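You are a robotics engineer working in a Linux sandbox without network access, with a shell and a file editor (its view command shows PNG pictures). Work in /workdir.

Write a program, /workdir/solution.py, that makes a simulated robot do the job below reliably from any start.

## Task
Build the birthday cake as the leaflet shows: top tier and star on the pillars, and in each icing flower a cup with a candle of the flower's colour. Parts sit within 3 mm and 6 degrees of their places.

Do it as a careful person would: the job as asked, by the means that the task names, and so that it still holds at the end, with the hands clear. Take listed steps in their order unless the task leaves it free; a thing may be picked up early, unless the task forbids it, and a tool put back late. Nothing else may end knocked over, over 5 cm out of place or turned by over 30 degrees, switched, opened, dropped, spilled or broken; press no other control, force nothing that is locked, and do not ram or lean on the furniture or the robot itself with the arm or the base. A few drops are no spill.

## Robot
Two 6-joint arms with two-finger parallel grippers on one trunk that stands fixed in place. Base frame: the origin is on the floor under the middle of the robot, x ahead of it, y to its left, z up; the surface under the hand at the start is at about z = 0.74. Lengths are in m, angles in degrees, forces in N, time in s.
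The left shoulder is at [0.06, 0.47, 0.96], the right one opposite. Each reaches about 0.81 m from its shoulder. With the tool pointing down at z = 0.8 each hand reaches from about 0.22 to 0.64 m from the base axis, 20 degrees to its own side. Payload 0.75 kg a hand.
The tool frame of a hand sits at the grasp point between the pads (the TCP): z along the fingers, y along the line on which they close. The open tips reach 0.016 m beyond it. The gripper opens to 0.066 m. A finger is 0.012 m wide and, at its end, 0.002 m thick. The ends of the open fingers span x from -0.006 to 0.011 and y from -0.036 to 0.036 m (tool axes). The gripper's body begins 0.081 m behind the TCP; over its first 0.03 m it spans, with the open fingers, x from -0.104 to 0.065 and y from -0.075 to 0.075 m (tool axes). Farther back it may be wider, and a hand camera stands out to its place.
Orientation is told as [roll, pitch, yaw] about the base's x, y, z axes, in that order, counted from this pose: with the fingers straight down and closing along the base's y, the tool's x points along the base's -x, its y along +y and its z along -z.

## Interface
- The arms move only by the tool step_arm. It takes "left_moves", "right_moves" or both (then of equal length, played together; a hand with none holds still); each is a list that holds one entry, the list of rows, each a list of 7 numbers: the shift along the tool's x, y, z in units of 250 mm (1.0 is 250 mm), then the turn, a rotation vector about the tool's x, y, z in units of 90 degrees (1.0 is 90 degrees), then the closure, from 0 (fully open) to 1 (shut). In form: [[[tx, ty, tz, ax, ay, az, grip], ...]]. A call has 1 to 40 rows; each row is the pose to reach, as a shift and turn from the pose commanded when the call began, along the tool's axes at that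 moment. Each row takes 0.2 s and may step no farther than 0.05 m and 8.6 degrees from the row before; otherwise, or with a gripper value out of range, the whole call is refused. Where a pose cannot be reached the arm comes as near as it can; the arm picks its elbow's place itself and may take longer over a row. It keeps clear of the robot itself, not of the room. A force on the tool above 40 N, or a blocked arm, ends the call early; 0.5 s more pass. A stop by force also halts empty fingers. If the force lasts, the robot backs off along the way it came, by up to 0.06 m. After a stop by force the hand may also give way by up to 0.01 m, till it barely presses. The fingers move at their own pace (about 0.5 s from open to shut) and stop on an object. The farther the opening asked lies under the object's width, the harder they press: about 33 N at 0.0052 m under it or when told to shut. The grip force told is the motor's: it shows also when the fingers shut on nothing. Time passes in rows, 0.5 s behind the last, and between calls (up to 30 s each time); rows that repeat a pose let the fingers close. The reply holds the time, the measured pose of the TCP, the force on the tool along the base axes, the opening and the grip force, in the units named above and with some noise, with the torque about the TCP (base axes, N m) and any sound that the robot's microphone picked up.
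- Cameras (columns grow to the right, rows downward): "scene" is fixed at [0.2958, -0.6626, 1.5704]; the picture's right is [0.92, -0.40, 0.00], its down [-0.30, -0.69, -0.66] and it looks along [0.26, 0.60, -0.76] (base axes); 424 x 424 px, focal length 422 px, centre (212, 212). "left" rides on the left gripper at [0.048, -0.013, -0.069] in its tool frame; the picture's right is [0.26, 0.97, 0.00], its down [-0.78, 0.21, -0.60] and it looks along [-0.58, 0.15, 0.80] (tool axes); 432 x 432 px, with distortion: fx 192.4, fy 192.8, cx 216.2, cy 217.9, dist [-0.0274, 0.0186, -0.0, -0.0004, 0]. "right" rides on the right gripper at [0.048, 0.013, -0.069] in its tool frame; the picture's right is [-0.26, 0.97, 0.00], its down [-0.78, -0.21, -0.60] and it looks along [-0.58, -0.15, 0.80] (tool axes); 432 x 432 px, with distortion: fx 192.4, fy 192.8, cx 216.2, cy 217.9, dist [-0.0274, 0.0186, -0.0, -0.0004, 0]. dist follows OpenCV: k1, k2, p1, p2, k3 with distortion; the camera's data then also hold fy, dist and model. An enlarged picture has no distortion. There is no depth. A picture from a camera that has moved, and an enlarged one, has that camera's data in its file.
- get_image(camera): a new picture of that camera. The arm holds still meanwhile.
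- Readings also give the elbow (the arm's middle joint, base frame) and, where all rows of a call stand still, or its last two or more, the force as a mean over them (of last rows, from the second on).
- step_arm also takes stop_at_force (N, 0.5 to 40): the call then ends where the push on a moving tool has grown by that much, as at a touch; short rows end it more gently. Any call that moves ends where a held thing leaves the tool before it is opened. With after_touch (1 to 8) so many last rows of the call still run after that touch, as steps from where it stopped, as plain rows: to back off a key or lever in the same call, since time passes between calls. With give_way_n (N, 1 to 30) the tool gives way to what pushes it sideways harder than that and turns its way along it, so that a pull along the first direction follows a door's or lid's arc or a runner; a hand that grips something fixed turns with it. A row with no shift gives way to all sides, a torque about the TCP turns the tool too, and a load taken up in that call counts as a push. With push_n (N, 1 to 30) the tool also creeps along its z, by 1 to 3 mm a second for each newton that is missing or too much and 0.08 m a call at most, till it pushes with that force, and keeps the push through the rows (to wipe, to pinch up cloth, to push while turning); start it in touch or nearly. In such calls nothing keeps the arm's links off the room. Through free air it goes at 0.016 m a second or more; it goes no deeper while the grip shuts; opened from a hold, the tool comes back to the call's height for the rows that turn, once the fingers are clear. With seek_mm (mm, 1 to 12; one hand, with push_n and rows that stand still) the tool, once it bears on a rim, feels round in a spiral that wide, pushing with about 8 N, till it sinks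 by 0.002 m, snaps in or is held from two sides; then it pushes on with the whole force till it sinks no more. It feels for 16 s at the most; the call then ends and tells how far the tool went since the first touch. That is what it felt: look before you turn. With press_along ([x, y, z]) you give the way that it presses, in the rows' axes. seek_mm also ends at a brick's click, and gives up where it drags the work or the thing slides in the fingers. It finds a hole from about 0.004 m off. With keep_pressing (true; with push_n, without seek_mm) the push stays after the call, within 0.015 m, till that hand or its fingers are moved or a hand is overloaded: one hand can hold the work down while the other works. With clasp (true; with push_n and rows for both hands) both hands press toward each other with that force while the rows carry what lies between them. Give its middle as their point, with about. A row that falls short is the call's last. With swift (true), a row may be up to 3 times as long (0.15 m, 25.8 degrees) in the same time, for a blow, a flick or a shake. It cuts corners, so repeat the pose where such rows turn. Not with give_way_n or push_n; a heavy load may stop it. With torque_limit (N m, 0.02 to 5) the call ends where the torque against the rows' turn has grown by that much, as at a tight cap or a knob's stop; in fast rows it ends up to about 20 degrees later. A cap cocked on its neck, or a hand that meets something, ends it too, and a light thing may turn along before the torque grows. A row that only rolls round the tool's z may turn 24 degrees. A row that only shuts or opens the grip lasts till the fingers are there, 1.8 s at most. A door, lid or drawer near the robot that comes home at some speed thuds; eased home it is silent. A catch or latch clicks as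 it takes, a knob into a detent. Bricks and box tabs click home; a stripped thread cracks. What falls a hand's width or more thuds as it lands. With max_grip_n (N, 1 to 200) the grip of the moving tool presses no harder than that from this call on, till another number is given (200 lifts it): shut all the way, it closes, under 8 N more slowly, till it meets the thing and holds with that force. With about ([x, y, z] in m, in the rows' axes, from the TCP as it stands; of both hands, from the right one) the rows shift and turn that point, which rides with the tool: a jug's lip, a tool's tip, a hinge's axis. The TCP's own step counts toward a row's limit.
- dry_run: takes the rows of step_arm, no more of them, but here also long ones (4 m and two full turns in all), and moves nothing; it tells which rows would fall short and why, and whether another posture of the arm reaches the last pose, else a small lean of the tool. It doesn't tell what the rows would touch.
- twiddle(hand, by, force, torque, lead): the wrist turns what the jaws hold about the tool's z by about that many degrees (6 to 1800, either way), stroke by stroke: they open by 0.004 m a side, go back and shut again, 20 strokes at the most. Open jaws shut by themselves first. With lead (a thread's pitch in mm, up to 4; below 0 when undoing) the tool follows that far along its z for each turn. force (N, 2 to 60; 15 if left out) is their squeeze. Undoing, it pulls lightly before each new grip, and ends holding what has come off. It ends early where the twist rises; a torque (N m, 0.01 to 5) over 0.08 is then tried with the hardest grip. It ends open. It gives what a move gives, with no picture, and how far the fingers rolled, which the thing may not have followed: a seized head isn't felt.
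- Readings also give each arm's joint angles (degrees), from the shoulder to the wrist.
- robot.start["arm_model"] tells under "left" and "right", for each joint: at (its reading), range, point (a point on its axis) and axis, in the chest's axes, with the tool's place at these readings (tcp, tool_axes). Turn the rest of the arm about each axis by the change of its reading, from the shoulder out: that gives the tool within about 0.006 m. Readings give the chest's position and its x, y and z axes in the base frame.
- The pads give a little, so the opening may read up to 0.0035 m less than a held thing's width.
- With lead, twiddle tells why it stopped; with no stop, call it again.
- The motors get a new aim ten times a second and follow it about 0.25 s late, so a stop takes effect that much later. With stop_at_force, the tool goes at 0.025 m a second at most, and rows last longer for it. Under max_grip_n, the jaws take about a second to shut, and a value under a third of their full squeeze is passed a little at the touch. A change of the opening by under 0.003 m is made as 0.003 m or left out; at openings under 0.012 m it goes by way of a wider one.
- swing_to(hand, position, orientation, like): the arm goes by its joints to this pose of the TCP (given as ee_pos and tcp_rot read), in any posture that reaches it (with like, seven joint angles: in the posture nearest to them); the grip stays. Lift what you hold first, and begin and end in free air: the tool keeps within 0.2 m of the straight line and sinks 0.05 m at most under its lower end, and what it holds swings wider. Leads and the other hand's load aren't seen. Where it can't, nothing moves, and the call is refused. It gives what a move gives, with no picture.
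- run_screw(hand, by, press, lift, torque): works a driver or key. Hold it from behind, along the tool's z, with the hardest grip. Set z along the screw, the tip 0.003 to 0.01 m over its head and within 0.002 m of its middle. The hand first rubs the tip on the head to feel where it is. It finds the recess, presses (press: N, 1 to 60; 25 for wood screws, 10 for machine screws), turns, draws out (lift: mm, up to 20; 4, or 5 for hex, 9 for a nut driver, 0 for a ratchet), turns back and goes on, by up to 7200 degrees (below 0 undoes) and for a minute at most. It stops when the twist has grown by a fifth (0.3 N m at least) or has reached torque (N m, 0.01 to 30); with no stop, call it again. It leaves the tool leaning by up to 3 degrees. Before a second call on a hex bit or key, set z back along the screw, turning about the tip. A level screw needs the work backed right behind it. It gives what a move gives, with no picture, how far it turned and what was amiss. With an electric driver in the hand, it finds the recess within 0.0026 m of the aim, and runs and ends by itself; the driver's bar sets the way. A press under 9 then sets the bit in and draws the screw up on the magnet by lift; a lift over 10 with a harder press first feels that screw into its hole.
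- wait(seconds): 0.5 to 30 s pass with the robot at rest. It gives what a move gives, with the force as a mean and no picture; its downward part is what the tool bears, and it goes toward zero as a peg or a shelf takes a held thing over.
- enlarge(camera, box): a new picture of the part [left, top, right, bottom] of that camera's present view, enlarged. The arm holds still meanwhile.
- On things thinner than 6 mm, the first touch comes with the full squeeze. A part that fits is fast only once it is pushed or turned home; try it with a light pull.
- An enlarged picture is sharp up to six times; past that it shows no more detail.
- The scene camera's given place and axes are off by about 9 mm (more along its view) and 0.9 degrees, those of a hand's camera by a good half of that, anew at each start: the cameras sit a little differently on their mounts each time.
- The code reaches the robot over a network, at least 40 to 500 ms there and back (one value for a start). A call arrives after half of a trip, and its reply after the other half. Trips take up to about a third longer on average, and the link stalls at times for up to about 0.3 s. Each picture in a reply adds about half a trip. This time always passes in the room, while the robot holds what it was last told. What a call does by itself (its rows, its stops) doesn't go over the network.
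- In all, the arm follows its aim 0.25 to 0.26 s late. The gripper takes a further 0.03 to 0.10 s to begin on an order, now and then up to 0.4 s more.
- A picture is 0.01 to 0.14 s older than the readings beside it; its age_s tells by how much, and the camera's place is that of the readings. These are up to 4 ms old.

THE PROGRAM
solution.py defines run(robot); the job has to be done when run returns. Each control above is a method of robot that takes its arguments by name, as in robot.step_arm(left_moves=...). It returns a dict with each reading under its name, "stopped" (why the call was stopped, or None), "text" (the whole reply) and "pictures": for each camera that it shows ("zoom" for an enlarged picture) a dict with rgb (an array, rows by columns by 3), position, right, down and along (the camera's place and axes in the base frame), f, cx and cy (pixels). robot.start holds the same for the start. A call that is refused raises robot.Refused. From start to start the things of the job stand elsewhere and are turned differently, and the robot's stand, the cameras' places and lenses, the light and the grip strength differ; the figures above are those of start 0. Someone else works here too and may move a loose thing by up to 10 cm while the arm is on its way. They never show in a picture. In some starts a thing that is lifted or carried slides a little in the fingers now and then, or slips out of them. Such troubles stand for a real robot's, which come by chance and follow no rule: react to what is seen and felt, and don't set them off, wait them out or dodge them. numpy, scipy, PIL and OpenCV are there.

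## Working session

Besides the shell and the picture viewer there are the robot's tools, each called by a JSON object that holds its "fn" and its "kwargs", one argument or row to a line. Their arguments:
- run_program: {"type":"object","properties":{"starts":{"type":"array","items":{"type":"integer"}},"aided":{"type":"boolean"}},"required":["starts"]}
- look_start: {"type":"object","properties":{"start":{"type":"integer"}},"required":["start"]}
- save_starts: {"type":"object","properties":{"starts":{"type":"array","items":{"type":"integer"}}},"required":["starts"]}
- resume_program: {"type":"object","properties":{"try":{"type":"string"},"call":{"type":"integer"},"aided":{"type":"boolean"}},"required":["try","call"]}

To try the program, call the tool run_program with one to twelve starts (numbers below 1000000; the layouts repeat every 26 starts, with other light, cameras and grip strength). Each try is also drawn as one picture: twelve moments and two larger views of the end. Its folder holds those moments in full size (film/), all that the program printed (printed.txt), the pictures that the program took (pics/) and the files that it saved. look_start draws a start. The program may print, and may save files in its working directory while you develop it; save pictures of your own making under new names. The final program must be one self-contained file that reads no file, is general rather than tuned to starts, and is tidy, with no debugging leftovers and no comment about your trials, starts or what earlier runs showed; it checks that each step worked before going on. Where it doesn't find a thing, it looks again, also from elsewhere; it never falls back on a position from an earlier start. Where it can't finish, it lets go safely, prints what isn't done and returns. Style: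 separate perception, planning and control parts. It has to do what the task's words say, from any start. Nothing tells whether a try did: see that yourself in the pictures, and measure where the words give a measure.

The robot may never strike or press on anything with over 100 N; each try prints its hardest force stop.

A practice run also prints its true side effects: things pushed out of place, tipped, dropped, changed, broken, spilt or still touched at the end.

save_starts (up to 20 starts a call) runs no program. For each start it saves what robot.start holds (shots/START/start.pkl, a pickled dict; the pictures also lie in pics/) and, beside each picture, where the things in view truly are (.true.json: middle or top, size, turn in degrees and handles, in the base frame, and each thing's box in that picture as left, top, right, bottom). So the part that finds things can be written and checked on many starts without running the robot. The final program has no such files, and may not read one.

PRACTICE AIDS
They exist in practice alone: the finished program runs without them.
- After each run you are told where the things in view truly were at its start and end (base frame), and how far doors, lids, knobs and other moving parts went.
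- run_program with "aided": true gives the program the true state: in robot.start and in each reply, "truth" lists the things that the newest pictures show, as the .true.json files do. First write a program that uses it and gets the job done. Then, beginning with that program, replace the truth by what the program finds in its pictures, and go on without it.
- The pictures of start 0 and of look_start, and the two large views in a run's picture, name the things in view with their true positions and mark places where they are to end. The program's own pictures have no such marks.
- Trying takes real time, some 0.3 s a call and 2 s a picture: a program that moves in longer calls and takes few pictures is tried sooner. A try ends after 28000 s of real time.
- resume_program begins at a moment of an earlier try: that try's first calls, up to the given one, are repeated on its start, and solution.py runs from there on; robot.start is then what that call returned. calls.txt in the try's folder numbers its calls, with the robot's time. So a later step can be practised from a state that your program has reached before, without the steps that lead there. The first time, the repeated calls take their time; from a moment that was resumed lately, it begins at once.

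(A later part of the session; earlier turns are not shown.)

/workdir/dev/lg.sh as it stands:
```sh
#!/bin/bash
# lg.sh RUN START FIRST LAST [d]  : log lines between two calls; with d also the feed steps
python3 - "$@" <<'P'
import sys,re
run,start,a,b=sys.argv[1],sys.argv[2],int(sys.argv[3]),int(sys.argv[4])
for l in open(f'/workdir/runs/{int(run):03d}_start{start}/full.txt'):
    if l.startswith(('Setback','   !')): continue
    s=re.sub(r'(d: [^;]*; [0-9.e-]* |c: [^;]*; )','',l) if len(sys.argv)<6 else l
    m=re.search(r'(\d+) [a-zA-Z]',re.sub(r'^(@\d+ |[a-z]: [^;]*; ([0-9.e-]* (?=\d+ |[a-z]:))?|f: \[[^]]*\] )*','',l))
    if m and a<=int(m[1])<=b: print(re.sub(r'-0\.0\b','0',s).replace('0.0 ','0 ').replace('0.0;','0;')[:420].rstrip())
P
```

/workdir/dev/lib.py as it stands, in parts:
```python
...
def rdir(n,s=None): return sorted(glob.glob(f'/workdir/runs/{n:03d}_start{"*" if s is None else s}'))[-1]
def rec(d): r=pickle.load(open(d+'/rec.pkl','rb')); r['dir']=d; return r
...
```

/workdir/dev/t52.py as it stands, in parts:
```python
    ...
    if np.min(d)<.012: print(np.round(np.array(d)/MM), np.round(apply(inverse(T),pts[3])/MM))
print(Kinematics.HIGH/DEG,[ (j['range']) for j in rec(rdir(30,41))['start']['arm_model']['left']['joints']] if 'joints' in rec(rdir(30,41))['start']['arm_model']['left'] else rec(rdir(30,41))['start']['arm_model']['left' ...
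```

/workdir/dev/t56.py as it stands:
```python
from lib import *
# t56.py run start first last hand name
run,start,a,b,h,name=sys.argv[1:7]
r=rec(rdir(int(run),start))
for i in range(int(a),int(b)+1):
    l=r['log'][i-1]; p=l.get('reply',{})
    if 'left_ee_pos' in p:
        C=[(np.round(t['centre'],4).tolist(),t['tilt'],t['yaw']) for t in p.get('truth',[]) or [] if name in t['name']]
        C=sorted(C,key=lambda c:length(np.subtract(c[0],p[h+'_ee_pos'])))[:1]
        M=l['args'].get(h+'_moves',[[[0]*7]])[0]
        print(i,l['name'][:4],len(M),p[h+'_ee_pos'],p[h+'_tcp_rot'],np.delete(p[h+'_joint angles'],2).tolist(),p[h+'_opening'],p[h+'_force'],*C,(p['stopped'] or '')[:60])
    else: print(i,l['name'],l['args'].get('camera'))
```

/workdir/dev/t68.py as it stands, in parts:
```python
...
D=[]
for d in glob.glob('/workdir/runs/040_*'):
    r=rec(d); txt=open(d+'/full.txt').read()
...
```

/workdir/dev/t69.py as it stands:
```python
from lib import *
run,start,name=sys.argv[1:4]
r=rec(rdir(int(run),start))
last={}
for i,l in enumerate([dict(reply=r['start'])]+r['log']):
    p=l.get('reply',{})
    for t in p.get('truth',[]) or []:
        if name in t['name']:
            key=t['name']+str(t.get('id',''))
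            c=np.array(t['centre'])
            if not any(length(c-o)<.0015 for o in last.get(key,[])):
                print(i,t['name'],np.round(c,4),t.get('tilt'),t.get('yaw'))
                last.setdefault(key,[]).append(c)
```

```bash
cd /workdir/dev; for f in x9 x10 x11 x12; do echo "## $f"; cat $f.py; done; cat xr.py; for r in 034 035 036 037 038; do echo "== $r"; tail -c 1200 ../runs/${r}_start49/full.txt; done
```

```text
## x9
def main(robot):
    import re
    job=Job(robot); setjob(job); rig=job.rig; L=rig.arms[0]; job.pilot.go_home(rig.arms[1]); job.pilot.go_home(L); rig.open(L,.02); L.guess_command(); rig.resume(L); rng=np.random.default_rng(0); out=[]; K=L.kinematics
    while len(out)<400:
        A=tool_attitude(rng.uniform(-np.pi,np.pi),rng.uniform(0,60)*DEG*(rng.random()<.85),rng.uniform(-np.pi,np.pi)); y=rng.uniform(0,.55); z=rng.choice([.75,.755,.76,.77,.79,.81])
        if rng.random()<.7: P=shift(np.c_[np.linspace(.28,.28-.004*33,34),[y]*34,[z]*34])@A
        else: P=shift(np.c_[[rng.uniform(.13,.23)]*34,[y]*34,np.linspace(.88,.88-.004*33,34)])@A
        q=K.joints(P)
        if np.isnan(q).any(): continue
        poses=np.concatenate([K.nominal(np.linspace(L.q,K.nominal_joints(shift(.06*Z)@P[0]),6)[1:]),P])
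        if np.isnan(poses).any(): continue
        steps=difference(inverse(L.command)@poses,np.eye(4))/np.repeat([.25,np.pi/2],3)
        try: r=robot.dry_run(left_moves=[np.c_[steps,[0.7]*len(steps)].tolist()])
        except robot.Refused as e: print(e); continue
        out.append((P,r['text']))
    pickle.dump(out,open('guard.pkl','wb')); print('#',out[0][1][:300])
run=dev(main)
## x10
def main(robot):
    job=Job(robot); setjob(job); rig=job.rig; a=rig.arms[1]
    rig.travel(a,[np.array([0,25,85,0,70,0])*DEG])
    def series(name,six,n,rows=1):
        six=np.array(six,float)*np.repeat([MM,DEG],3); u=unit(six)
        rig.play({a:[a.command@twist(u*(.003 if six[:3].any() else 1.5*DEG)*k) for k in (1,2)]}); out=[]
        for i in range(n):
            T=a.tool; rig.play({a:[a.command@twist(six)]*rows})
            d=difference(inverse(T)@a.tool,np.eye(4)); out.append(d@u/(MM if six[:3].any() else DEG))
        print(name,' '.join(f'{v:.2f}' for v in out),'mean',np.mean(out).round(3))
    series('y .25',[0,.25,0,0,0,0],30)
    series('y .5',[0,.5,0,0,0,0],20)
    series('y -1',[0,-1,0,0,0,0],20)
    series('y -1.3',[0,-1.3,0,0,0,0],20)
    series('y 2.5',[0,2.5,0,0,0,0],12)
    series('y -.25 x3',[0,-.25,0,0,0,0],24,3)
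    series('rz .15',[0,0,0,0,0,.15],30)
    series('rz -.9',[0,0,0,0,0,-.9],14)
    series('x .25',[.25,0,0,0,0,0],30)
run=dev(main)
## x11
def verdict(robot,job):
    if not robot.start.get('truth'): return
    first=max(i for i,l in enumerate(robot.log) if l['name']=='step_arm' and l['args'].get('left_moves',l['args'].get('right_moves'))[0][-1][6]==1.0)
    r=robot.get_image(camera='scene'); c=[t for t in r['truth'] if 'iced' in t['name']]
    if c:
        l,t,rr,b=c[0]['box']; t-=35
        for x0,x1 in ((l,(l+rr)//2),((l+rr)//2,rr)):
            for y0,y1 in ((t,(t+b)//2),((t+b)//2,b)): robot.enlarge(camera='scene',box=[max(0,x0),max(0,y0),x1,y1])
    pics=[l['reply']['truth'] for l in robot.log[first:] if l.get('reply',{}).get('pictures') and l['reply'].get('truth')][-9:]
    T=[]
    for t in [t for p in pics[::-1] for t in p]:
        if not any(o['name']==t['name'] and np.linalg.norm(np.subtract(o['centre'],t['centre']))<.006 for o in T): T.append(t)
    c=[t for t in T if 'iced' in t['name']][0]; y=yaw_of(job.world.cake.pose); y+=wrap(c['yaw']*DEG-y,np.pi); P=planar(*c['centre'][:2],0,y)
    c0=[t for t in robot.start['truth'] if 'iced' in t['name']]
    H=dict(pillar=.8325,cup=.822,plate=.886,tier=.8995,star=.9375,candle=.855); bad=[]; worst=np.zeros(3)
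    for p in job.world.places:
        g=apply(P,np.r_[p.local[:2,3],H[p.name]]); C=[t for t in T if {'cup':'cup','candle':f'{p.colour} striped'}.get(p.name,p.name) in t['name']]
        if not C: bad.append(f'{p} unseen'); continue
        t=min(C,key=lambda t:length(t['centre']-g)); d=length(t['centre']-g)/MM; tw=abs(wrap(t['yaw']-y/DEG,360/p.kind.symmetry)) if p.kind.symmetry else 0
        if d>2.8 or t['tilt']>5 or tw>5: bad.append(f"{p} {d:.1f}mm {t['tilt']}deg tw{tw:.0f}")
        else: worst=np.maximum(worst,[d,t['tilt'],tw])
    print('# VERDICT',bad or 'OK',np.round(worst,1),'cake moved',c0 and (np.round(np.subtract(c['centre'],c0[0]['centre'])[:2]/MM),round(c['yaw']-c0[0]['yaw'])))
def main(robot):
    job=Job(robot); setjob(job); job.build(); job.finish()
    print('# setbacks',job.setbacks,'undone',[str(p) for p in job.world.places if not p.part]); verdict(robot,job)
run=dev(main)
## x12
def main(robot):
    r=pickle.load(open(f'/workdir/runs/033_start49/rec.pkl','rb')); job=loads([m for m in r['marks'] if m[1]=='move' and m[0]==368][-1][2]); job.rig.robot=robot; setjob(job)
    rig,w=job.rig,job.world; places=w.open_places(); tr=job.plan(lambda p:p.next_move(places)); arm,part,grip=tr.arm,tr.part,tr.grip
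    def cup():
        rig.picture(arm); t=min((t for t in robot.truth if 'cup' in t['name']),key=lambda t:length(t['centre']-part.centre)); return t['centre'],t['tilt'],t['yaw']
    def F(): return next(l['reply']['left_force'] for l in robot.log[::-1] if 'left_force' in l['reply'])
    rig.open(arm,grip.opening)
    for how in HOWS:
      try:
        job.pilot.hover(arm,on_its_rest(part)@tr.grasp,part.kind.rise); job.scout.confirm(arm,part); goal=part.pose@tr.grasp
        rig.approach(arm,PADS,goal); f0=F(); rig.shut(arm,how[0]); print('\n#',how,(difference(arm.tool,goal)[:3]/MM).round(1),arm.opening,cup()); start=arm.tool; c=part.centre
        for k in range(how[2]):
            s=(-1)**k; up=(arm.tool-start)[2,3]+(2*MM if arm.held_down<6*MM else 0)
            six=np.r_[0,0,up,0,0,0]+{'':np.zeros(6),'twist':np.r_[0,0,0,0,0,s*25*DEG],'side':np.r_[[X,Y,-X,-Y][k%4]*2*MM,0,0,0],'rock':np.r_[0,0,0,[X,Y,-X,-Y][k%4]*4*DEG]}[how[1]]
            rig.line(arm,nudged(start,six,c))
            if k%3==2: print('#  ',(difference(arm.tool,start)[:3]/MM).round(1),round(arm.held_down/MM,1),arm.opening,cup())
            if (arm.tool-start)[2,3]>18*MM: print('#OUT?',cup()); break
        rig.ease(arm,goal)
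      except Trouble as e: print('#',e); rig.resume(arm)
      rig.open(arm,grip.opening); rig.lift(arm,part.kind.rise); print('# after',cup())
run=dev(main)
def main(robot):
    r=pickle.load(open(f'/workdir/runs/{RUN}/rec.pkl','rb')); job=loads([m for m in r['marks'] if m[1] in('move','surveyed') and m[0]==CALL][-1][2]); job.rig.robot=robot; setjob(job)
    job.__dict__.setdefault('pusher',None); job.STEPS=NSTEPS; job.build()
    if NSTEPS>50: job.finish()
    print('# setbacks',job.setbacks,'undone',[str(p) for p in job.world.places if not p.part][:3])
run=dev(main)
== 034
0.1 -0.6 1.4 / 0.1 -0.2 1.2;
d: 0.3 -0.0 10.4; 0 d: 0.1 -0.1 4.7; 0 d: 0.4 -0.1 1.7; 0 d: -0.1 0.0 -0.3; 0 12 gripped cup -3.0 0.0 -5.7 / -0.0 0.5 0.6; 0.0138
u: -0.5 -0.0 -0.0; 1.87 u: -0.8 -0.0 0.2; 4.26 u: -1.2 0.2 0.7; 7.23 u: -1.3 0.3 0.9; 10.32 Setback: a cup sticks in its hole.
19 SETBACK a cup sticks in its hole
@19 19 TRANSFER left cup 484.3 276.2 760.9; cup 482.6 31.9 822.0; 0.21 0
23 confirm [0.94/107] -1.7 0.0 -0.3 / -0.1 -0.4 25.0;
d: 0.6 0.2 11.5; 0 d: 0.3 0.3 5.6; 0 d: -0.8 -0.2 2.1; 0 d: -0.6 -0.2 -0.7; 0 30 gripped cup -1.6 0.9 -5.0 / 0.6 0.8 0.9; 0.0134
u: -0.3 0.7 0.4; 2.12 u: -1.6 1.1 0.5; 4.44 u: -2.5 0.3 1.3; 6.66 u: -2.1 0.0 1.8; 9.30 Setback: a cup sticks in its hole.
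37 SETBACK a cup sticks in its hole
@37 37 TRANSFER left cup 482.4 275.9 762.7; cup 482.6 31.9 822.0; 0.21 0
41 confirm [0.96/107] 0.4 -0.8 -1.6 / 0.0 -0.8 1.6;
d: 1.0 -0.0 13.2; 0 d: 1.0 0.4 5.8; 0 d: 1.0 -0.5 2.6; 0 d: -0.1 -0.1 -0.2; 0 48 gripped cup -0.3 0.1 -0.8 / -0.0 -0.9 0.6; 0.0138
u: -2.0 -0.4 -0.1; 1.99 u: -2.0 -0.8 -0.1; 4.44 u: -1.1 -0.1 0.3; 7.41 u: -0.8 1.3 0.6; 10.33 Setback: a cup sticks in its hole.
55 SETBACK a cup sticks in its hole
# setbacks 3 undone ['cup', 'cup', 'cup']
== 035
 0.0147 [20.3, -11.2, -3.3] ([0.482, 0.278, 0.76], 8, -131.0)
   ! 17 step_arm stopped in row 1 (left hand): the held thing left the tool; the commanded pose is now the measured one ["left joints allow a turn about the tool's z of: [180.0, -160.0]", 'stopped in row 1 (left hand): the held thing left the tool; the commanded pose is now the measured one']
Traceback (most recent call last):
  File "solution.py", line 2846, in run
    try: main(REC)
         ~~~~^^^^^
  File "solution.py", line 2901, in main
    rig.line(arm,nudged(start,six,c)); print('#  ',(difference(arm.tool,start)[:3]/MM).round(1),round(arm.held_down/MM,1),arm.opening,*([F(),cup()] if k%2 else []))
    ~~~~~~~~^^^^^^^^^^^^^^^^^^^^^^^^^
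  File "solution.py", line 2040, in line
    self.play({arm: self.rows(arm, arm.postures([nudged(start, way * s) for s in shares]), pace)})
    ~~~~~~~~~^^^^^^^^^^^^^^^^^^^^^^^^^^^^^^^^^^^^^^^^^^^^^^^^^^^^^^^^^^^^^^^^^^^^^^^^^^^^^^^^^^^^^
  File "solution.py", line 2005, in play
    raise Trouble(f"the arm was stopped: {reply['stopped']}")
<run_path>.Trouble: the arm was stopped: stopped in row 1 (left hand): the held thing left the tool; the commanded pose is now the measured one

== 036
5 confirm [0.94/107] 0.2 -0.7 1.5 / 0.1 -0.1 1.2;
d: 0.5 0.1 10.0; 0 d: 0.2 -0.2 4.3; 0 d: -0.5 0.2 1.7; 0 d: 0.0 0.1 -0.4; 0 
# (200, 'twist', 21) [-1.   0.8 -4.9] 0.0134 ([0.479, 0.281, 0.761], 1, -125.0)
#   [-1.6  1.2 -0.4] 0.7 0.0134 ([0.479, 0.281, 0.761], 3, -157.0)
#   [-2.  -3.2 -1. ] 2.7 0.0134 ([0.477, 0.283, 0.761], 2, -166.0)
   ! 23 step_arm stopped in row 7 (left hand): the held thing left the tool; the commanded pose is now the measured one ["left joints allow a turn about the tool's z of: [160.0, -180.0]", 'stopped in row 7 (left hand): the held thing left the tool; the commanded pose is now the measured one']
# the arm was stopped: stopped in row 7 (left hand): the held thing left the tool; the commanded pose is now the measured one
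# after ([0.473, 0.294, 0.76], 4, -159.0)
30 confirm [0.18/107] -0.4 0.2 -0.3 / -0.1 -0.0 -0.1;
# a cup is no longer where it was
# after ([0.473, 0.294, 0.76], 5, -161.0)
== 037
, [(0.773, 0), (0.773, 5), (0.773, 0), (0.773, 0)])
#   [ 7.  -5.4 22. ] 0.0 0.0 [0.8, -0.2, -0.7] ([0.498, 0.27, 0.761], 4, -96.0, [(0.773, 0), (0.773, 5), (0.773, 0), (0.773, 0)])
#   [ 7.1 -5.4 22.3] 0.0 0.0 [0.5, -0.1, -1.8] ([0.498, 0.27, 0.761], 4, -96.0, [(0.773, 0), (0.773, 5), (0.773, 0), (0.773, 0)])
#   [ 7.2 -5.5 22.5] 0.0 0.0 [0.0, -0.1, 0.4] ([0.498, 0.27, 0.761], 4, -96.0, [(0.773, 0), (0.773, 5), (0.773, 0), (0.773, 0)])
#   [ 7.3 -5.5 22.9] 0.0 0.0 [0.3, -1.1, 0.5] ([0.498, 0.27, 0.761], 4, -96.0, [(0.773, 0), (0.773, 5), (0.773, 0), (0.773, 0)])
#   [ 7.3 -5.5 23. ] 0.0 0.0 [-0.8, -0.1, -0.6] ([0.498, 0.27, 0.761], 4, -96.0, [(0.773, 0), (0.773, 5), (0.773, 0), (0.773, 0)])
   ! 39 step_arm stopped in row 1 (left hand): the held thing left the tool; the commanded pose is now the measured one ["left joints allow a turn about the tool's z of: [180.0, -160.0]", 'stopped in row 1 (left hand): the held thing left the tool; the commanded pose is now the measured one']
# the arm was stopped: stopped in row 1 (left hand): the held thing left the tool; the commanded pose is now the measured one
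# after ([0.498, 0.27, 0.761], 4, -96.0, [(0.773, 0), (0.773, 5), (0.773, 0)])
== 038
5 confirm [0.92/107] -0.2 -0.5 1.6 / 0.1 -0.2 1.0;
d: 0.0 0.2 9.5; 0 d: 0.1 0.2 4.6; 0 d: 0.2 0.3 2.3; 0 d: 0.2 0.2 0.1; 0 
# [1.   0.01 0.01] [ 0.6  0.1 -0.1] 0.0144 ([0.479, 0.281, 0.76], 1, [([0.573, 0.226, 0.773], 0)])
#   0.4 1.2 0.015 ([0.48, 0.281, 0.76], 2, [([0.574, 0.226, 0.773], 0)])
#   0.6 1.8 0.0147 ([0.478, 0.281, 0.759], 3, [([0.572, 0.226, 0.773], 0)])
#   2.1 0.4 0.0144 ([0.479, 0.28, 0.76], 2, [([0.572, 0.223, 0.773], 0)])
#   1.6 2.3 0.0144 ([0.477, 0.282, 0.759], 0, [([0.57, 0.224, 0.773], 0)])
#   4.0 -0.8 0.0144 ([0.48, 0.28, 0.759], 0, [([0.571, 0.22, 0.773], 0)])
   ! 24 step_arm stopped in row 4 (left hand): the held thing left the tool; the commanded pose is now the measured one ["left joints allow a turn about the tool's z of: [140.0, -200.0]", 'stopped in row 4 (left hand): the held thing left the tool; the commanded pose is now the measured one']
# the arm was stopped: stopped in row 4 (left hand): the held thing left the tool; the commanded pose is now the measured one
# after ([0.366, 0.263, 0.747], 86, [([0.571, 0.222, 0.773], 0)])
```

```bash
cd /workdir/dev; python3 t56.py 040 56 458 492 right xxx | cut -c1-150; dev=1; ./lg.sh 040 56 456 520
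```

```text
458 step 2 [0.4734, 0.0839, 0.8175] [-0.9, -36.3, 58.1] [52.6, 58.3, 48.9, 3.9, 36.7, -7.6] 0.0236 [-1.0, 0.1, -7.3] 
459 swin 1 [0.4738, 0.0836, 0.8181] [-1.2, -36.3, 58.3] [52.6, 58.2, 48.8, 3.7, 36.7, -7.6] 0.0236 [-2.8, -4.2, -1.8] 
460 step 21 [0.5028, 0.0718, 0.8215] [1.8, 49.0, -97.8] [43.4, 60.6, 49.5, 47.9, 37.3, 111.2] 0.0236 [-2.7, -2.7, 3.5] 
461 step 1 [0.506, 0.073, 0.8079] [2.3, 50.1, -97.6] [43.2, 62.6, 48.8, 50.7, 35.9, 108.2] 0.0236 [-13.1, -12.0, 5.4] 
462 enlarge right
463 step 2 [0.5045, 0.0708, 0.8002] [2.0, 50.6, -87.2] [41.0, 69.1, 37.3, 51.5, 48.5, 102.2] 0.0236 [-20.7, -17.3, 5.5] 
464 step 1 [0.5062, 0.0714, 0.7946] [2.8, 50.7, -86.5] [40.9, 70.2, 36.2, 51.6, 48.2, 101.6] 0.0236 [-8.0, -6.4, 5.4] 
465 step 3 [0.5043, 0.0702, 0.7839] [3.3, 51.0, -86.3] [41.0, 70.2, 38.5, 53.6, 46.3, 98.9] 0.0236 [5.2, 2.5, 3.7] 
466 step 1 [0.5028, 0.0693, 0.7786] [3.1, 50.8, -86.5] [41.0, 70.4, 39.1, 54.0, 45.9, 98.2] 0.0236 [-12.5, -11.4, 6.8] 
467 step 1 [0.5025, 0.0691, 0.7769] [2.9, 50.7, -86.6] [41.0, 70.5, 39.1, 54.0, 45.9, 98.2] 0.0236 [-2.4, -3.3, 3.9] 
468 step 1 [0.5024, 0.0691, 0.7767] [2.9, 50.7, -86.6] [41.0, 70.5, 39.1, 54.0, 45.9, 98.2] 0.0236 [-2.8, -2.8, 4.7] 
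469 step 1 [0.5024, 0.0691, 0.7765] [2.9, 50.7, -86.6] [41.0, 70.6, 39.1, 54.0, 45.9, 98.2] 0.0236 [-3.0, -2.6, 3.6] 
470 step 1 [0.504, 0.069, 0.7746] [3.7, 50.8, -86.4] [41.0, 70.7, 39.3, 54.4, 45.2, 97.6] 0.0236 [7.8, 4.5, 1.2] 
471 step 2 [0.5038, 0.069, 0.7738] [3.5, 50.9, -86.7] [41.1, 70.7, 39.5, 54.5, 45.0, 97.6] 0.0129 [-4.5, -4.1, 3.7] 
472 step 5 [0.495, 0.0606, 0.7765] [1.6, 49.6, -87.9] [41.0, 67.2, 45.4, 54.8, 44.7, 96.8] 0.0129 [23.2, 20.3, -10.8] 
473 step 3 [0.4953, 0.0621, 0.7755] [2.7, 50.3, -87.4] [41.1, 67.1, 46.3, 56.4, 43.4, 94.9] 0.0129 [-19.2, -18.8, 8.0] 
474 step 2 [0.4965, 0.0632, 0.7769] [3.6, 50.8, -86.6] [41.1, 67.2, 46.1, 57.0, 43.2, 94.1] 0.0239 [-16.2, -15.9, 7.2] 
475 step 6 [0.4858, 0.0554, 0.812] [1.9, 49.7, -87.5] [41.2, 60.1, 52.9, 55.2, 44.3, 96.1] 0.0239 [14.1, 12.6, -8.6] 
476 step 2 [0.4855, 0.0553, 0.8125] [1.9, 49.6, -87.5] [41.2, 60.0, 52.9, 55.1, 44.4, 96.3] 0.0239 [9.2, 8.6, -7.3] 
477 swin 1 [0.4853, 0.0555, 0.813] [1.7, 49.6, -87.6] [41.2, 60.0, 52.9, 55.1, 44.5, 96.3] 0.0239 [-3.6, -3.2, -1.1] 
478 step 23 [0.4968, 0.0686, 0.8164] [-3.5, -55.2, 93.1] [40.8, 63.2, 48.8, 62.0, 43.8, -88.5] 0.0239 [-13.9, -11.9, 5.4] 
479 enlarge right
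480 step 1 [0.4947, 0.0691, 0.809] [-2.7, -55.4, 93.1] [40.8, 64.2, 48.2, 62.9, 44.3, -89.4] 0.0239 [-16.6, -12.0, 5.2] 
481 step 1 [0.4947, 0.0688, 0.8019] [-2.9, -55.9, 93.2] [40.7, 64.9, 48.5, 64.5, 43.8, -91.4] 0.0239 [-1.9, -1.4, 5.1] 
482 step 2 [0.4938, 0.0679, 0.7916] [-2.0, -55.4, 92.2] [40.8, 66.0, 48.2, 64.4, 43.6, -91.2] 0.0239 [-16.4, -14.9, 8.2] 
483 step 1 [0.4942, 0.0682, 0.7851] [-1.8, -55.3, 92.0] [40.8, 67.0, 47.3, 64.4, 43.5, -91.2] 0.0239 [-16.4, -14.3, 8.1] 
484 step 1 [0.4947, 0.0692, 0.7829] [-1.9, -55.4, 92.1] [40.8, 67.5, 46.7, 64.5, 43.5, -91.2] 0.0239 [-16.7, -15.3, 7.6] 
485 step 1 [0.4964, 0.0697, 0.7814] [-2.2, -55.5, 92.2] [40.7, 68.0, 46.0, 64.5, 43.4, -91.2] 0.0239 [-19.2, -14.6, 6.9] 
486 step 1 [0.4957, 0.0692, 0.7799] [-1.9, -55.4, 92.0] [40.8, 68.1, 46.2, 64.5, 43.5, -91.2] 0.0239 [8.2, 7.1, -1.1] 
487 step 2 [0.4952, 0.0693, 0.7798] [-1.4, -55.7, 91.5] [40.7, 68.1, 46.4, 65.1, 43.4, -91.5] 0.0137 [11.7, 9.6, -0.4] 
488 step 3 [0.4948, 0.0689, 0.7811] [-1.3, -55.3, 91.4] [40.8, 67.7, 46.6, 64.5, 43.4, -90.9] 0.0137 [19.8, 16.8, -9.8] 
489 step 1 [0.4948, 0.069, 0.7829] [-1.6, -55.8, 91.8] [40.7, 67.6, 46.9, 65.4, 43.5, -91.8] 0.0137 [18.8, 18.2, -12.8] 
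490 step 1 [0.4954, 0.0691, 0.7862] [-1.7, -55.7, 91.8] [40.7, 67.2, 47.0, 64.8, 43.5, -91.2] 0.0137 [18.9, 16.5, -12.7] 
491 step 1 [0.4946, 0.0684, 0.7884] [-0.7, -55.4, 90.8] [40.7, 66.8, 47.2, 64.2, 43.8, -90.1] 0.0137 [12.1, 12.0, -9.8] 
492 step 1 [0.4944, 0.0691, 0.7909] [-1.7, -55.8, 92.0] [40.7, 66.6, 47.2, 64.6, 43.9, -91.0] 0.0137 [16.8, 13.7, -11.8] 
457 SETBACK a cup sticks in its hole
@457 457 TRANSFER right cup 504.9 91.5 756.8; cup 589.9 -275.9 821.5; 0.56 0
462 confirm [0.94/106] -4.0 -1.6 2.1 / 0.6 0.2 11.0;
471 gripped cup -1.0 -2.0 -1.6 / 0.3 -0.7 -0.8; 0.0129
475 SETBACK a cup sticks in its hole
@475 475 TRANSFER right cup 491.8 82.6 760.4; cup 589.9 -275.9 821.5; 0.53 0
479 confirm [0.95/115] -0.7 0.9 -2.3 / 0.5 0.3 0.2;
487 gripped cup 0.3 0.3 -0.4 / 0 0.7 -0.3; 0.0137
u: -0.4 -0.4 1.3; 0 u: -0.4 -0.3 3.1; 0.51 u: 0.2 -0.2 6.4; 0.13 u: -0.6 -0.9 8.6; 1.32 u: -0.7 -0.1 11.1; 3.52 501 measure [0.57/250] 0.1 -0.4 0.2 / -1.6 -0.2 0; [0.66/302] 0.3 0.5 0.1 / 0 0 0.2;
501 slid 0.1 -3.4 0 / -3.1 -2.1 0.2; doubt 0.13
505 measure [0.77/277] 0 0.6 0.1 / 0.3 0.3 0.1; [0.84/296] -0.8 -0.3 -0.2 / 0 -0.1 -0.3;
505 slid -0.1 1.1 0 / 1.9 0.7 0.1; doubt 0.10
505 aligned 1.7 1.6 0 / 2.2 0.8 0.3;
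514 in -0.84 0.9 -1.1 -0.9 / 2.2 0.8 -0.1;
518 measure [0.88/265] 0.8 0.2 -0.6 / -0.1 -0.5 0.4; [0.93/266] 0.4 0.5 0 / 0 0 0.1;
518 sits 0.3 -0.3 -0.6; 0.46 0
@518 518 TRANSFER left cup 373.7 48.5 746.3; HAND 417.8 -12.6 1025.9; 0.61 1
```

```bash
cd /workdir/dev; python3 - <<'E'
from lib import *
import collections,re
r=rec(rdir(40,56))
for i in (463,464,467,470):
    print(i,[l for l in r['log'][i-1]['reply']['text'].split('\n') if 'left_' not in l and 'right_' not in l and 'chest' not in l]); 
print(r['log'][463]['reply'].keys())
C=collections.Counter()
for d in glob.glob('/workdir/runs/040_*'):
    for n,l in enumerate(rec(d)['log'],1):
        for s in l.get('reply',{}).get('text','').split('\n'):
            if 'left_' not in s and 'right_' not in s and 'chest' not in s: C[re.sub(r'[-0-9.]+','#',s)[:150]]+=1
for k,v in C.most_common(30): print(v,k)
print(r['start']['arm_model']['right'])
E
```

```text
463 ['t: 675.2', "right joints allow a turn about the tool's z of: [70.0, -270.0]"]
464 ['t: 676.0', "right joints allow a turn about the tool's z of: [70.0, -270.0]"]
467 ['t: 679.1', 'right hand out of reach, approached as far as the arm can: row 1 (row 1: joint 2 at its end (1 is at the shoulder); short by 0.005 m and 0.0 degrees)', "right joints allow a turn about the tool's z of: [70.0, -270.0]"]
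470 ['t: 681.6', "right joints allow a turn about the tool's z of: [70.0, -270.0]"]
dict_keys(['stopped', 'text', 't', 'left_ee_pos', 'left_tcp_rot', 'left_force', 'left_moment', 'left_opening', 'left_gripper_force', 'left_joint angles', 'left_elbow', 'right_ee_pos', 'right_tcp_rot', 'right_force', 'right_moment', 'right_opening', 'right_gripper_force', 'right_joint angles', 'right_elbow', "right joints allow a turn about the tool's z of", 'chest position', 'chest axes', 'truth', 'pictures'])
15320 t: #
7729 right joints allow a turn about the tool's z of: [#, #]
6860 left joints allow a turn about the tool's z of: [#, #]
3514 # times; it has an f, cx and cy of its own
898 stops so far: #, the hardest at # N
499 taken
2 heard: thud
2 right hand out of reach, approached as far as the arm can: row # (row #: joint # at its end (# is at the shoulder); short by # m and # degrees)
1 stopped in row # (left hand): the force on the tool passed its limit at # N (the readings are from after the stop); the commanded pose is now the meas
1 heard: thud, thud
{'at': [50.48, 9.46, 0.0, 72.36, 0.0, 98.8, 50.39], 'range': [[-175.0, 175.0], [-104.0, 70.0], [0.0, 0.0], [2.0, 178.0], [-175.0, 175.0], [-105.0, 126.0], [-175.0, 175.0]], 'point': [[0.06, -0.47, -0.0481], [0.06, -0.47, 0.0], [0.06, -0.47, 0.0], [0.1287, -0.3867, 0.2861], [0.2547, -0.234, 0.3146], [0.3177, -0.1576, 0.3288], [0.317, -0.1585, 0.2241]], 'axis': [[0.0, 0.0, 1.0], [-0.7714, 0.6364, 0.0], [0.0, 0.0, 0.0], [-0.7714, 0.6364, 0.0], [0.6299, 0.7635, 0.1423], [-0.7714, 0.6364, 0.0001], [-0.007, -0.0083, -0.9999]], 'slides': [False, False, False, False, False, False, False], 'tcp': [0.3164, -0.1593, 0.1291], 'tool_axes': [[-1.0, -0.0008, 0.0062], [-0.0008, 1.0, -0.0083], [-0.0062, -0.0083, -0.9999]]}
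```

```bash
cd /workdir/dev; ./lg.sh 040 52 880 930; echo ...; ./lg.sh 040 52 1130 1260 | grep -v "examined\|^f:"; cat ../runs/040_start52/printed.txt | head; python3 t69.py 040 52 iced
```

```text
u: 0 1.0 1.3; 0.59 u: -0.4 -0.7 4.7; 0.04911 u: 0.7 -0.2 9.7; 0.30 u: -0.1 -0.6 13.5; -0.37 u: -0.1 0 16.8; 0.56 892 measure [0.82/434] 0 0 0 / 0 0 0; [0.46/73] 0.3 -0.3 -0.1 / 0 0 0.1;
892 slid -1.3 0.5 0.3 / 0.1 0.1 -0.2; doubt 0.0545
896 measure [0.83/437] 0 0 0 / 0 0 0; [0.45/65] -0.2 0 -0.1 / 0 0 0.1;
896 slid -0.1 0.4 -0.4 / 0 0.1 0.2; doubt 0.05403
896 aligned 0.5 0.2 0 / 0.1 0 0.1;
909 in -0.86 0.4 -0.4 -0.9 / 2.2 -0.9 0;
913 measure [0.82/503] 0.8 -1.2 0.3 / 0.2 0.2 0.2; [0.16/44] 0.5 -0.5 0 / 0 0 -0.2;
913 SETBACK the cake is no longer where it was
919 cake 0.32 [0.84/154] -0.9 0.8 0 / 0 0 -0.2;
@919 919 TRANSFER right tier 482.4 -429.3 785.1; tier 407.3 -16.5 875.6; 0.25 0
923 confirm [0.82/136] -1.6 0 -0.1 / 0.4 -0.2 2.1;
...
1142 in -1.66 -0.4 -0.5 -1.7 / 0 -0.2 0.5;
1146 measure [0.88/279] -0.6 -0.1 0.3 / 0.1 -0.1 0; [0.89/140] -0.4 0 0.1 / 0 0 0; [0.89/255] -0.3 0 0.2 / -0.1 0 0;
1146 sits -0.3 -0.1 0.1; 0.22 0
@1146 1146 TRANSFER left candle 643.3 256.5 774.6; HAND 429.3 3.5 1000.7; 0.55 2
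1151 confirm [0.87/101] -1.4 1.0 -0.4 / 0 -0.2 0;
1158 gripped candle -0.5 -1.5 -0.9 / 0.1 0.4 -0.3; 0.0046
u: 0.1 0.5 2.5; 1.53 u: 0.5 0.2 4.9; 1.35 u: 0.3 -0.2 10.2; 0.82 u: 0.6 -0.3 14.3; 0.79 u: -0.4 -0.1 18.5; 0.90 1173 offered [0.91/219] -0.5 1.1 0.2 / 0.9 0.4 -0.5; 0.3 0.3 0.1;
1173 meet -13.1 4.0 -8.0 / 4.4 -17.2 -9.2; 2.97
1178 offered [0.85/208] -0.4 -0.2 -0.8 / -0.4 -0.2 0.2; 1.4 0.8 0.9;
1178 meet 4.9 -1.1 5.8 / -1.7 8.2 4.9; 1.57
1186 gripped candle 1.2 2.0 0.1 / 0.5 -0.4 0.4; 0.006
@1189 1189 TRANSFER right candle 423.2 32.4 1013.4; blue candle 421.7 -81.0 824.7; 0.21 0
1198 measure [0.83/166] 0 0 0.1 / 0 -0.1 0; [0.85/43] -0.7 -0.7 -0.2 / 0 0 -0.1; [0.94/146] -0.2 -1.2 -0.5 / 0.1 -0.1 0;
1198 slid 7.4 -7.8 -0.3 / -3.8 -3.7 0; doubt 0.34
1198 SETBACK no move was found that has room
@1198 1198 TRANSFER right candle 426.6 -84.6 889.3; LAY 291.4 48.4 755.7; 0.72 0
1210 laid 0.4 0 0 / -0.7 0.2 -0.5;
1213 confirm [0.31/122] -1.7 1.1 -0.2 / 0 0 1.0;
1213 SETBACK a candle is no longer where it was
   ! 1211 step_arm None ["right joints allow a turn about the tool's z of: [120.0, -220.0]", 'heard: thud']
# setbacks 6 undone ['blue candle']

calls 1871 pics 427 sim 2747 real 2680 in calls 1693
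0 iced birthday cake [ 0.54  -0.067  0.781] 0 39.0
618 iced birthday cake [ 0.539 -0.063  0.781] 0 39.0
619 iced birthday cake [ 0.53  -0.051  0.781] 0 40.0
620 iced birthday cake [ 0.522 -0.041  0.781] 0 40.0
621 iced birthday cake [ 0.517 -0.034  0.781] 0 40.0
622 iced birthday cake [ 0.513 -0.029  0.781] 0 40.0
623 iced birthday cake [ 0.506 -0.02   0.781] 0 41.0
643 iced birthday cake [ 0.495 -0.01   0.781] 0 42.0
644 iced birthday cake [ 0.492 -0.007  0.78 ] 1 42.0
664 iced birthday cake [ 0.491 -0.01   0.781] 0 41.0
665 iced birthday cake [ 0.484 -0.023  0.781] 0 41.0
666 iced birthday cake [ 0.479 -0.031  0.781] 0 41.0
667 iced birthday cake [ 0.474 -0.04   0.781] 0 40.0
668 iced birthday cake [ 0.468 -0.049  0.781] 0 41.0
669 iced birthday cake [ 0.463 -0.058  0.781] 0 40.0
689 iced birthday cake [ 0.45  -0.05   0.781] 0 41.0
690 iced birthday cake [ 0.44  -0.044  0.781] 0 42.0
691 iced birthday cake [ 0.43  -0.039  0.781] 0 42.0
692 iced birthday cake [ 0.422 -0.035  0.781] 0 42.0
693 iced birthday cake [ 0.413 -0.03   0.781] 0 41.0
694 iced birthday cake [ 0.411 -0.029  0.781] 0 41.0
783 iced birthday cake [ 0.407 -0.019  0.781] 0 41.0
1792 iced birthday cake [ 0.417 -0.024  0.781] 0 42.0
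1793 iced birthday cake [ 0.425 -0.027  0.781] 0 41.0
1794 iced birthday cake [ 0.435 -0.032  0.781] 0 42.0
1795 iced birthday cake [ 0.445 -0.036  0.781] 0 42.0
1796 iced birthday cake [ 0.454 -0.04   0.781] 0 41.0
1797 iced birthday cake [ 0.462 -0.043  0.781] 0 41.0
1798 iced birthday cake [ 0.47  -0.046  0.781] 0 40.0
1799 iced birthday cake [ 0.473 -0.048  0.781] 0 41.0
1800 iced birthday cake [ 0.483 -0.052  0.781] 0 39.0
1801 iced birthday cake [ 0.487 -0.054  0.781] 0 39.0
1825 iced birthday cake [ 0.49  -0.055  0.781] 0 40.0
1826 iced birthday cake [ 0.498 -0.055  0.781] 0 38.0
1827 iced birthday cake [ 0.504 -0.057  0.781] 0 38.0
1828 iced birthday cake [ 0.51  -0.058  0.781] 0 37.0
1829 iced birthday cake [ 0.517 -0.059  0.781] 0 38.0
1830 iced birthday cake [ 0.524 -0.06   0.781] 0 37.0
1831 iced birthday cake [ 0.53  -0.062  0.781] 0 38.0
1832 iced birthday cake [ 0.533 -0.062  0.781] 0 38.0
```

```bash
cd /workdir/dev; cat ../src/f_*.py
```

```text
# ======================================================================================
# Planning: room for the arm, ways through the air, viewpoints and grasps
# ======================================================================================

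def hand_things(tool, opening):
    return [Thing("palm", PALM, tool)] + [Thing("finger", FINGER, pose) for pose in finger_poses(tool, opening)]


def arm_things(arm, q=None, opening=None):
    """An arm as things that are in the way of others: as it is, or empty at a posture and opening."""
    load = [arm.load] if arm.load and q is None else []
    q, opening = (arm.q, arm.opening) if q is None else (q, opening)
    elbow, wrist, _ = arm.kinematics.links(q + arm.kinematics.errors[:6])
    things = hand_things(arm.kinematics.tool(q), opening)
    for start, end in ((arm.kinematics.shoulder, elbow), (elbow, wrist)):
        along = turn(Z, bearing(end - start)) @ turn(Y, np.arccos(unit(end - start)[2]))
        things.append(Thing("link", LINK, shift(start) @ along))
    return things + load


def letting_go(arm, tool):
    """An arm as things, where it opens at a tool pose to let go of what it holds."""
    return arm_things(arm, arm.postures(tool), arm.grip.opening)


def hand_room(tools, obstacles, opening, limit, stride=1, load=()):
    """Free space round a hand beyond its safety margins, at each of many poses; load: points that it holds."""
    fingers = np.vstack([*(apply(pose, FINGER.corners) for pose in finger_poses(np.eye(4), opening)), *load])
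    points = apply(tools, np.vstack([fingers, PALM.corners])[::stride])
    margins = np.r_[np.interp(fingers[:, 2], [-0.04, 0], [3 * MM, 1 * MM]), [7 * MM] * len(PALM.corners)]
    spare = (clearance(obstacles, points, limit + 7 * MM) - margins[::stride]).min(-1)
    slender = [thing for thing in obstacles if thing.name in ("pillar", "star", "candle")]
    if slender:    # these may reach in between the hand's points
        centres = apply(inverse(tools), np.vstack([apply(thing.pose, thing.shape.core[0]) for thing in slender]))
        radii = np.concatenate([thing.shape.core[1] for thing in slender])
        hand = hand_things(np.eye(4), opening)
        for members, margin in ((hand[:1], 7 * MM), (hand[1:], 3 * MM)):
            spare = np.minimum(spare, (clearance(members, centres, limit + 0.015) - radii).min(-1) - margin)
    return np.minimum(spare, limit)


def room(arm, q, obstacles, opening=None, limit=0.02, stride=1):
    """Free space round the arm beyond its safety margins, at each of many joint readings.

    The hand is taken as it is, or empty at a given opening. A stride over 1 makes it a quick look.
    """
    q = np.atleast_2d(q)
    load = apply(arm.hold, arm.load.shape.edges(X)[0][::3]) if arm.load and opening is None else ()
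    spare = hand_room(arm.kinematics.tool(q), obstacles, opening or arm.opening, limit, stride, load)
    told = arm.kinematics.nominal(q)    # the robot keeps clear of itself by its own reckoning
    if ROBOT_BODY in obstacles and told[:, 0, 3].min() < 0.36:
        spare = np.minimum(spare, hand_room(told, [ROBOT_BODY], opening or arm.opening, limit, 2 * stride + 1))
    elbow, wrist, _ = arm.kinematics.links(q + arm.kinematics.errors[:6])
    forearm = elbow[:, None] + (wrist - elbow)[:, None] * np.linspace(0, 1, 7)[:, None]
    return np.minimum(spare, clearance(obstacles, forearm, limit + 0.055).min(1) - 0.055)


def travel_time(q, other):
    """A measure of the way between two postures."""
    return length((q - other) * [0.5, 0.5, 0.35, 0.2, 0.25, 0.15])


class NoWay(Trouble):
    """An arm cannot get where it should."""


def way_out(arm, q, obstacles):
    """Postures, a short step apart, in which the hand gets ever farther from what is near it."""
    directions = unit(np.stack(combinations((0, -1, 1), (0, -1, 1), (0, 1)), -1)[1:])
    way = [q]
    for step in (0.008, 0.012, 0.016, 0.02, 0.03, 0.03, 0.03):
        onward = arm.kinematics.joints(shift(step * directions) @ arm.kinematics.tool(way[-1]))
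        choices = np.vstack([way[-1], onward[np.isfinite(onward[:, 0])]])
        best = room(arm, choices, obstacles, limit=0.05).argmax()
        if best == 0:
            break
        way.append(choices[best])
    return way


def detours(arm, ends, obstacles):
    """Postures by which a way between two others may lead round obstacles."""
    kinematics, ways = arm.kinematics, [way_out(arm, q, obstacles) for q in ends]
    postures = [arm.home] + ways[0][1:] + ways[1][1:]
    for q, (up, back) in itertools.product((ways[0][-1], ways[1][-1], np.mean(ends, axis=0)),
                                           ((0.04, 0), (0.08, 0.02), (0.14, 0.06), (0.1, 0.14))):
        retreat = up * Z - back * apply(turn(Z, q[0]), X)
        postures.append(kinematics.joints(shift(retreat) @ kinematics.tool(q)))
    postures += [np.r_[arm.home[:3], q[3:]] for q in ends] + [np.r_[q[0], arm.home[1:]] for q in ends]
    return [q for q in postures if np.isfinite(q).all()]


def route(arm, goal, obstacles, margin=0.015):
    """Postures through which the arm gets to a goal, moving evenly by its joints.

    Near an end that has less room than the margin, the way needs only to gain room steadily.
    """
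    kinematics, ends = arm.kinematics, np.array([arm.q, goal])
    if room(arm, goal, obstacles) < -6 * MM:
        raise NoWay(f"no room for the {arm.hand} arm")
    pinching = [thing for thing in obstacles if room(arm, arm.q, [thing]) < -3 * MM]
    groups = [[thing for thing in obstacles if thing not in pinching]] + [[thing] for thing in pinching]
    spare_at_ends = [room(arm, ends, group) for group in groups]

    def is_free(a, b):
        q = np.linspace(a, b, int(travel_time(a, b) / 0.012) + 2)
        from_ends = length(kinematics.tool(q)[:, None, :3, 3] - kinematics.tool(ends)[:, :3, 3])
        needed = [np.minimum((spare - 2 * MM + 0.15 * from_ends).min(1), margin) for spare in spare_at_ends]
        return (kinematics.allows(q) | (from_ends[:, 0] < 0.15)).all() and all(
            (room(arm, q[first::4], group) >= least[first::4]).all()
            for first in range(min(4, len(q))) for group, least in zip(groups, needed))

    if is_free(*ends):
        return [goal]
    nodes = [*ends, *detours(arm, ends, obstacles)]
    reached, offers = set(), [(0.0, 0, [])]
    while offers:
        offers.sort(key=lambda offer: -offer[0] - 1.5 * travel_time(nodes[offer[1]], goal))
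        cost, node, way = offers.pop()
        if node in reached or (way and not is_free(nodes[way[-1]], nodes[node])):
            continue
        if node == 1:
            return [nodes[n] for n in way[1:]] + [goal]
        reached.add(node)
        offers += [(cost + 0.03 + travel_time(nodes[node], q), n, way + [node])
                   for n, q in enumerate(nodes) if n not in reached]
    raise NoWay(f"no free way for the {arm.hand} arm")


def viewpoints(arm, target, distances, off_axis=8 * DEG):
    """Postures from which the camera has a point in view beyond the fingertips, and its places."""
    kinematics = arm.kinematics
    heading, tilt, spin, distance = combinations(
        np.arange(0, 360, 20) * DEG, np.array([5, 20, 35, 50, 65]) * DEG,
        np.arange(0, 360, 45) * DEG, distances)
    attitude = tool_attitude(heading, tilt, spin)
    eye = kinematics.eye()[:3, 3]
    sight = Z * np.cos(off_axis) - unit(eye * [1, 1, 0]) * np.sin(off_axis)
    eyes = target - apply(attitude, sight) * distance[:, None]
    q = kinematics.joints(shift(eyes - apply(attitude, eye)) @ attitude)
    good = np.isfinite(q[:, 0]) & (q[:, 2] > 30 * DEG) & (q[:, 4] > 22 * DEG)
    return q[good], eyes[good]


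def first_with_room(arm, q, cost, obstacles, margin=0.015):
    """The indices of the postures that have room, the cheapest first."""
    order = np.argsort(cost)[:np.isfinite(cost).sum()]
    for batch in np.array_split(order, len(order) // 16 + 1):
        if len(batch):
            yield from batch[room(arm, q[batch], obstacles) >= margin]


def good_viewpoints(arm, points, distances, steepness, obstacles, scenery, other_eyes=()):
    """Near postures from which points show at a slope, and not as they do from other eyes; the best first."""
    target = points.mean(0)
    q, eyes = viewpoints(arm, target, distances)
    sights = unit(eyes - target)
    rays = points[:, None] + unit(eyes[:, None] - points)[:, :, None] * np.geomspace(0.004, 0.13, 16)[:, None]
    hidden = (clearance(scenery, rays, 0.002).min(2) < 0.001).mean(1)
    cost = travel_time(q, arm.q) + 4 * hidden + 2 * np.maximum(0, np.abs(sights[:, 2] - steepness) - 0.1)
    cost += 3 * (length(eyes - target) - min(distances))
    for eye in other_eyes:
        cost += 4 * np.maximum(0, np.abs(sights @ unit(eye - target)) - 0.5)
    return (q[index] for index in first_with_room(arm, q, cost, obstacles))


def covering_viewpoints(arm, middle, spread, distances, obstacles, count):
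    """Viewpoints that between them show a square of the table steeply and from several sides."""
    points = middle + offset_grid(spread, spread / 5)
    q = np.vstack([viewpoints(arm, target, distances, 22 * DEG)[0]
                   for target in middle + offset_grid(spread / 2, spread / 2)])
    cameras = arm.kinematics.tool(q) @ arm.kinematics.eye()
    eyes, (across, down, depth) = cameras[:, :3, 3], np.moveaxis(apply(inverse(cameras), points), -1, 0)
    sights = eyes[:, None] - points
    worth = unit(sights)[..., 2] ** 3 * np.minimum(max(distances) / length(sights), 1)
    worth *= (np.abs(across) < depth) & (down > -depth) & (down < -0.15 * depth)
    need, fresh, chosen = np.ones(len(points)), np.ones(len(q)), []
    for _ in range(count):
        best = next(first_with_room(arm, q, -fresh * (worth @ need), obstacles), None)
        if best is not None:
            chosen.append(q[best])
            need *= 1 - 0.6 * worth[best]
            fresh *= 1 - np.exp(-(length(eyes - eyes[best]) / (0.35 * min(distances))) ** 2)
    return short_tour(arm.q, chosen)


def short_tour(start, postures):
    tour, postures = [start], list(postures)
    while postures:
        tour.append(postures.pop(int(np.argmin(travel_time(np.array(postures), tour[-1])))))
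    return tour[1:]


def varied_viewpoints(arm, target, obstacles, count):
    """Viewpoints in postures that differ as much as possible."""
    q, eyes = viewpoints(arm, target, (0.19, 0.26), 16 * DEG)
    steep = unit(eyes - target)[:, 2] > 0.6
    chosen = [arm.q]
    for _ in range(count):
        apart = length((q[:, None] - np.array(chosen)) * [2, 2, 1.5, 1, 1.5, 0.5]).min(1)
        best = next(first_with_room(arm, q, np.where(steep, -apart, np.inf), obstacles), None)
        if best is not None:
            chosen.append(q[best])
    return short_tour(arm.q, chosen[1:])
```

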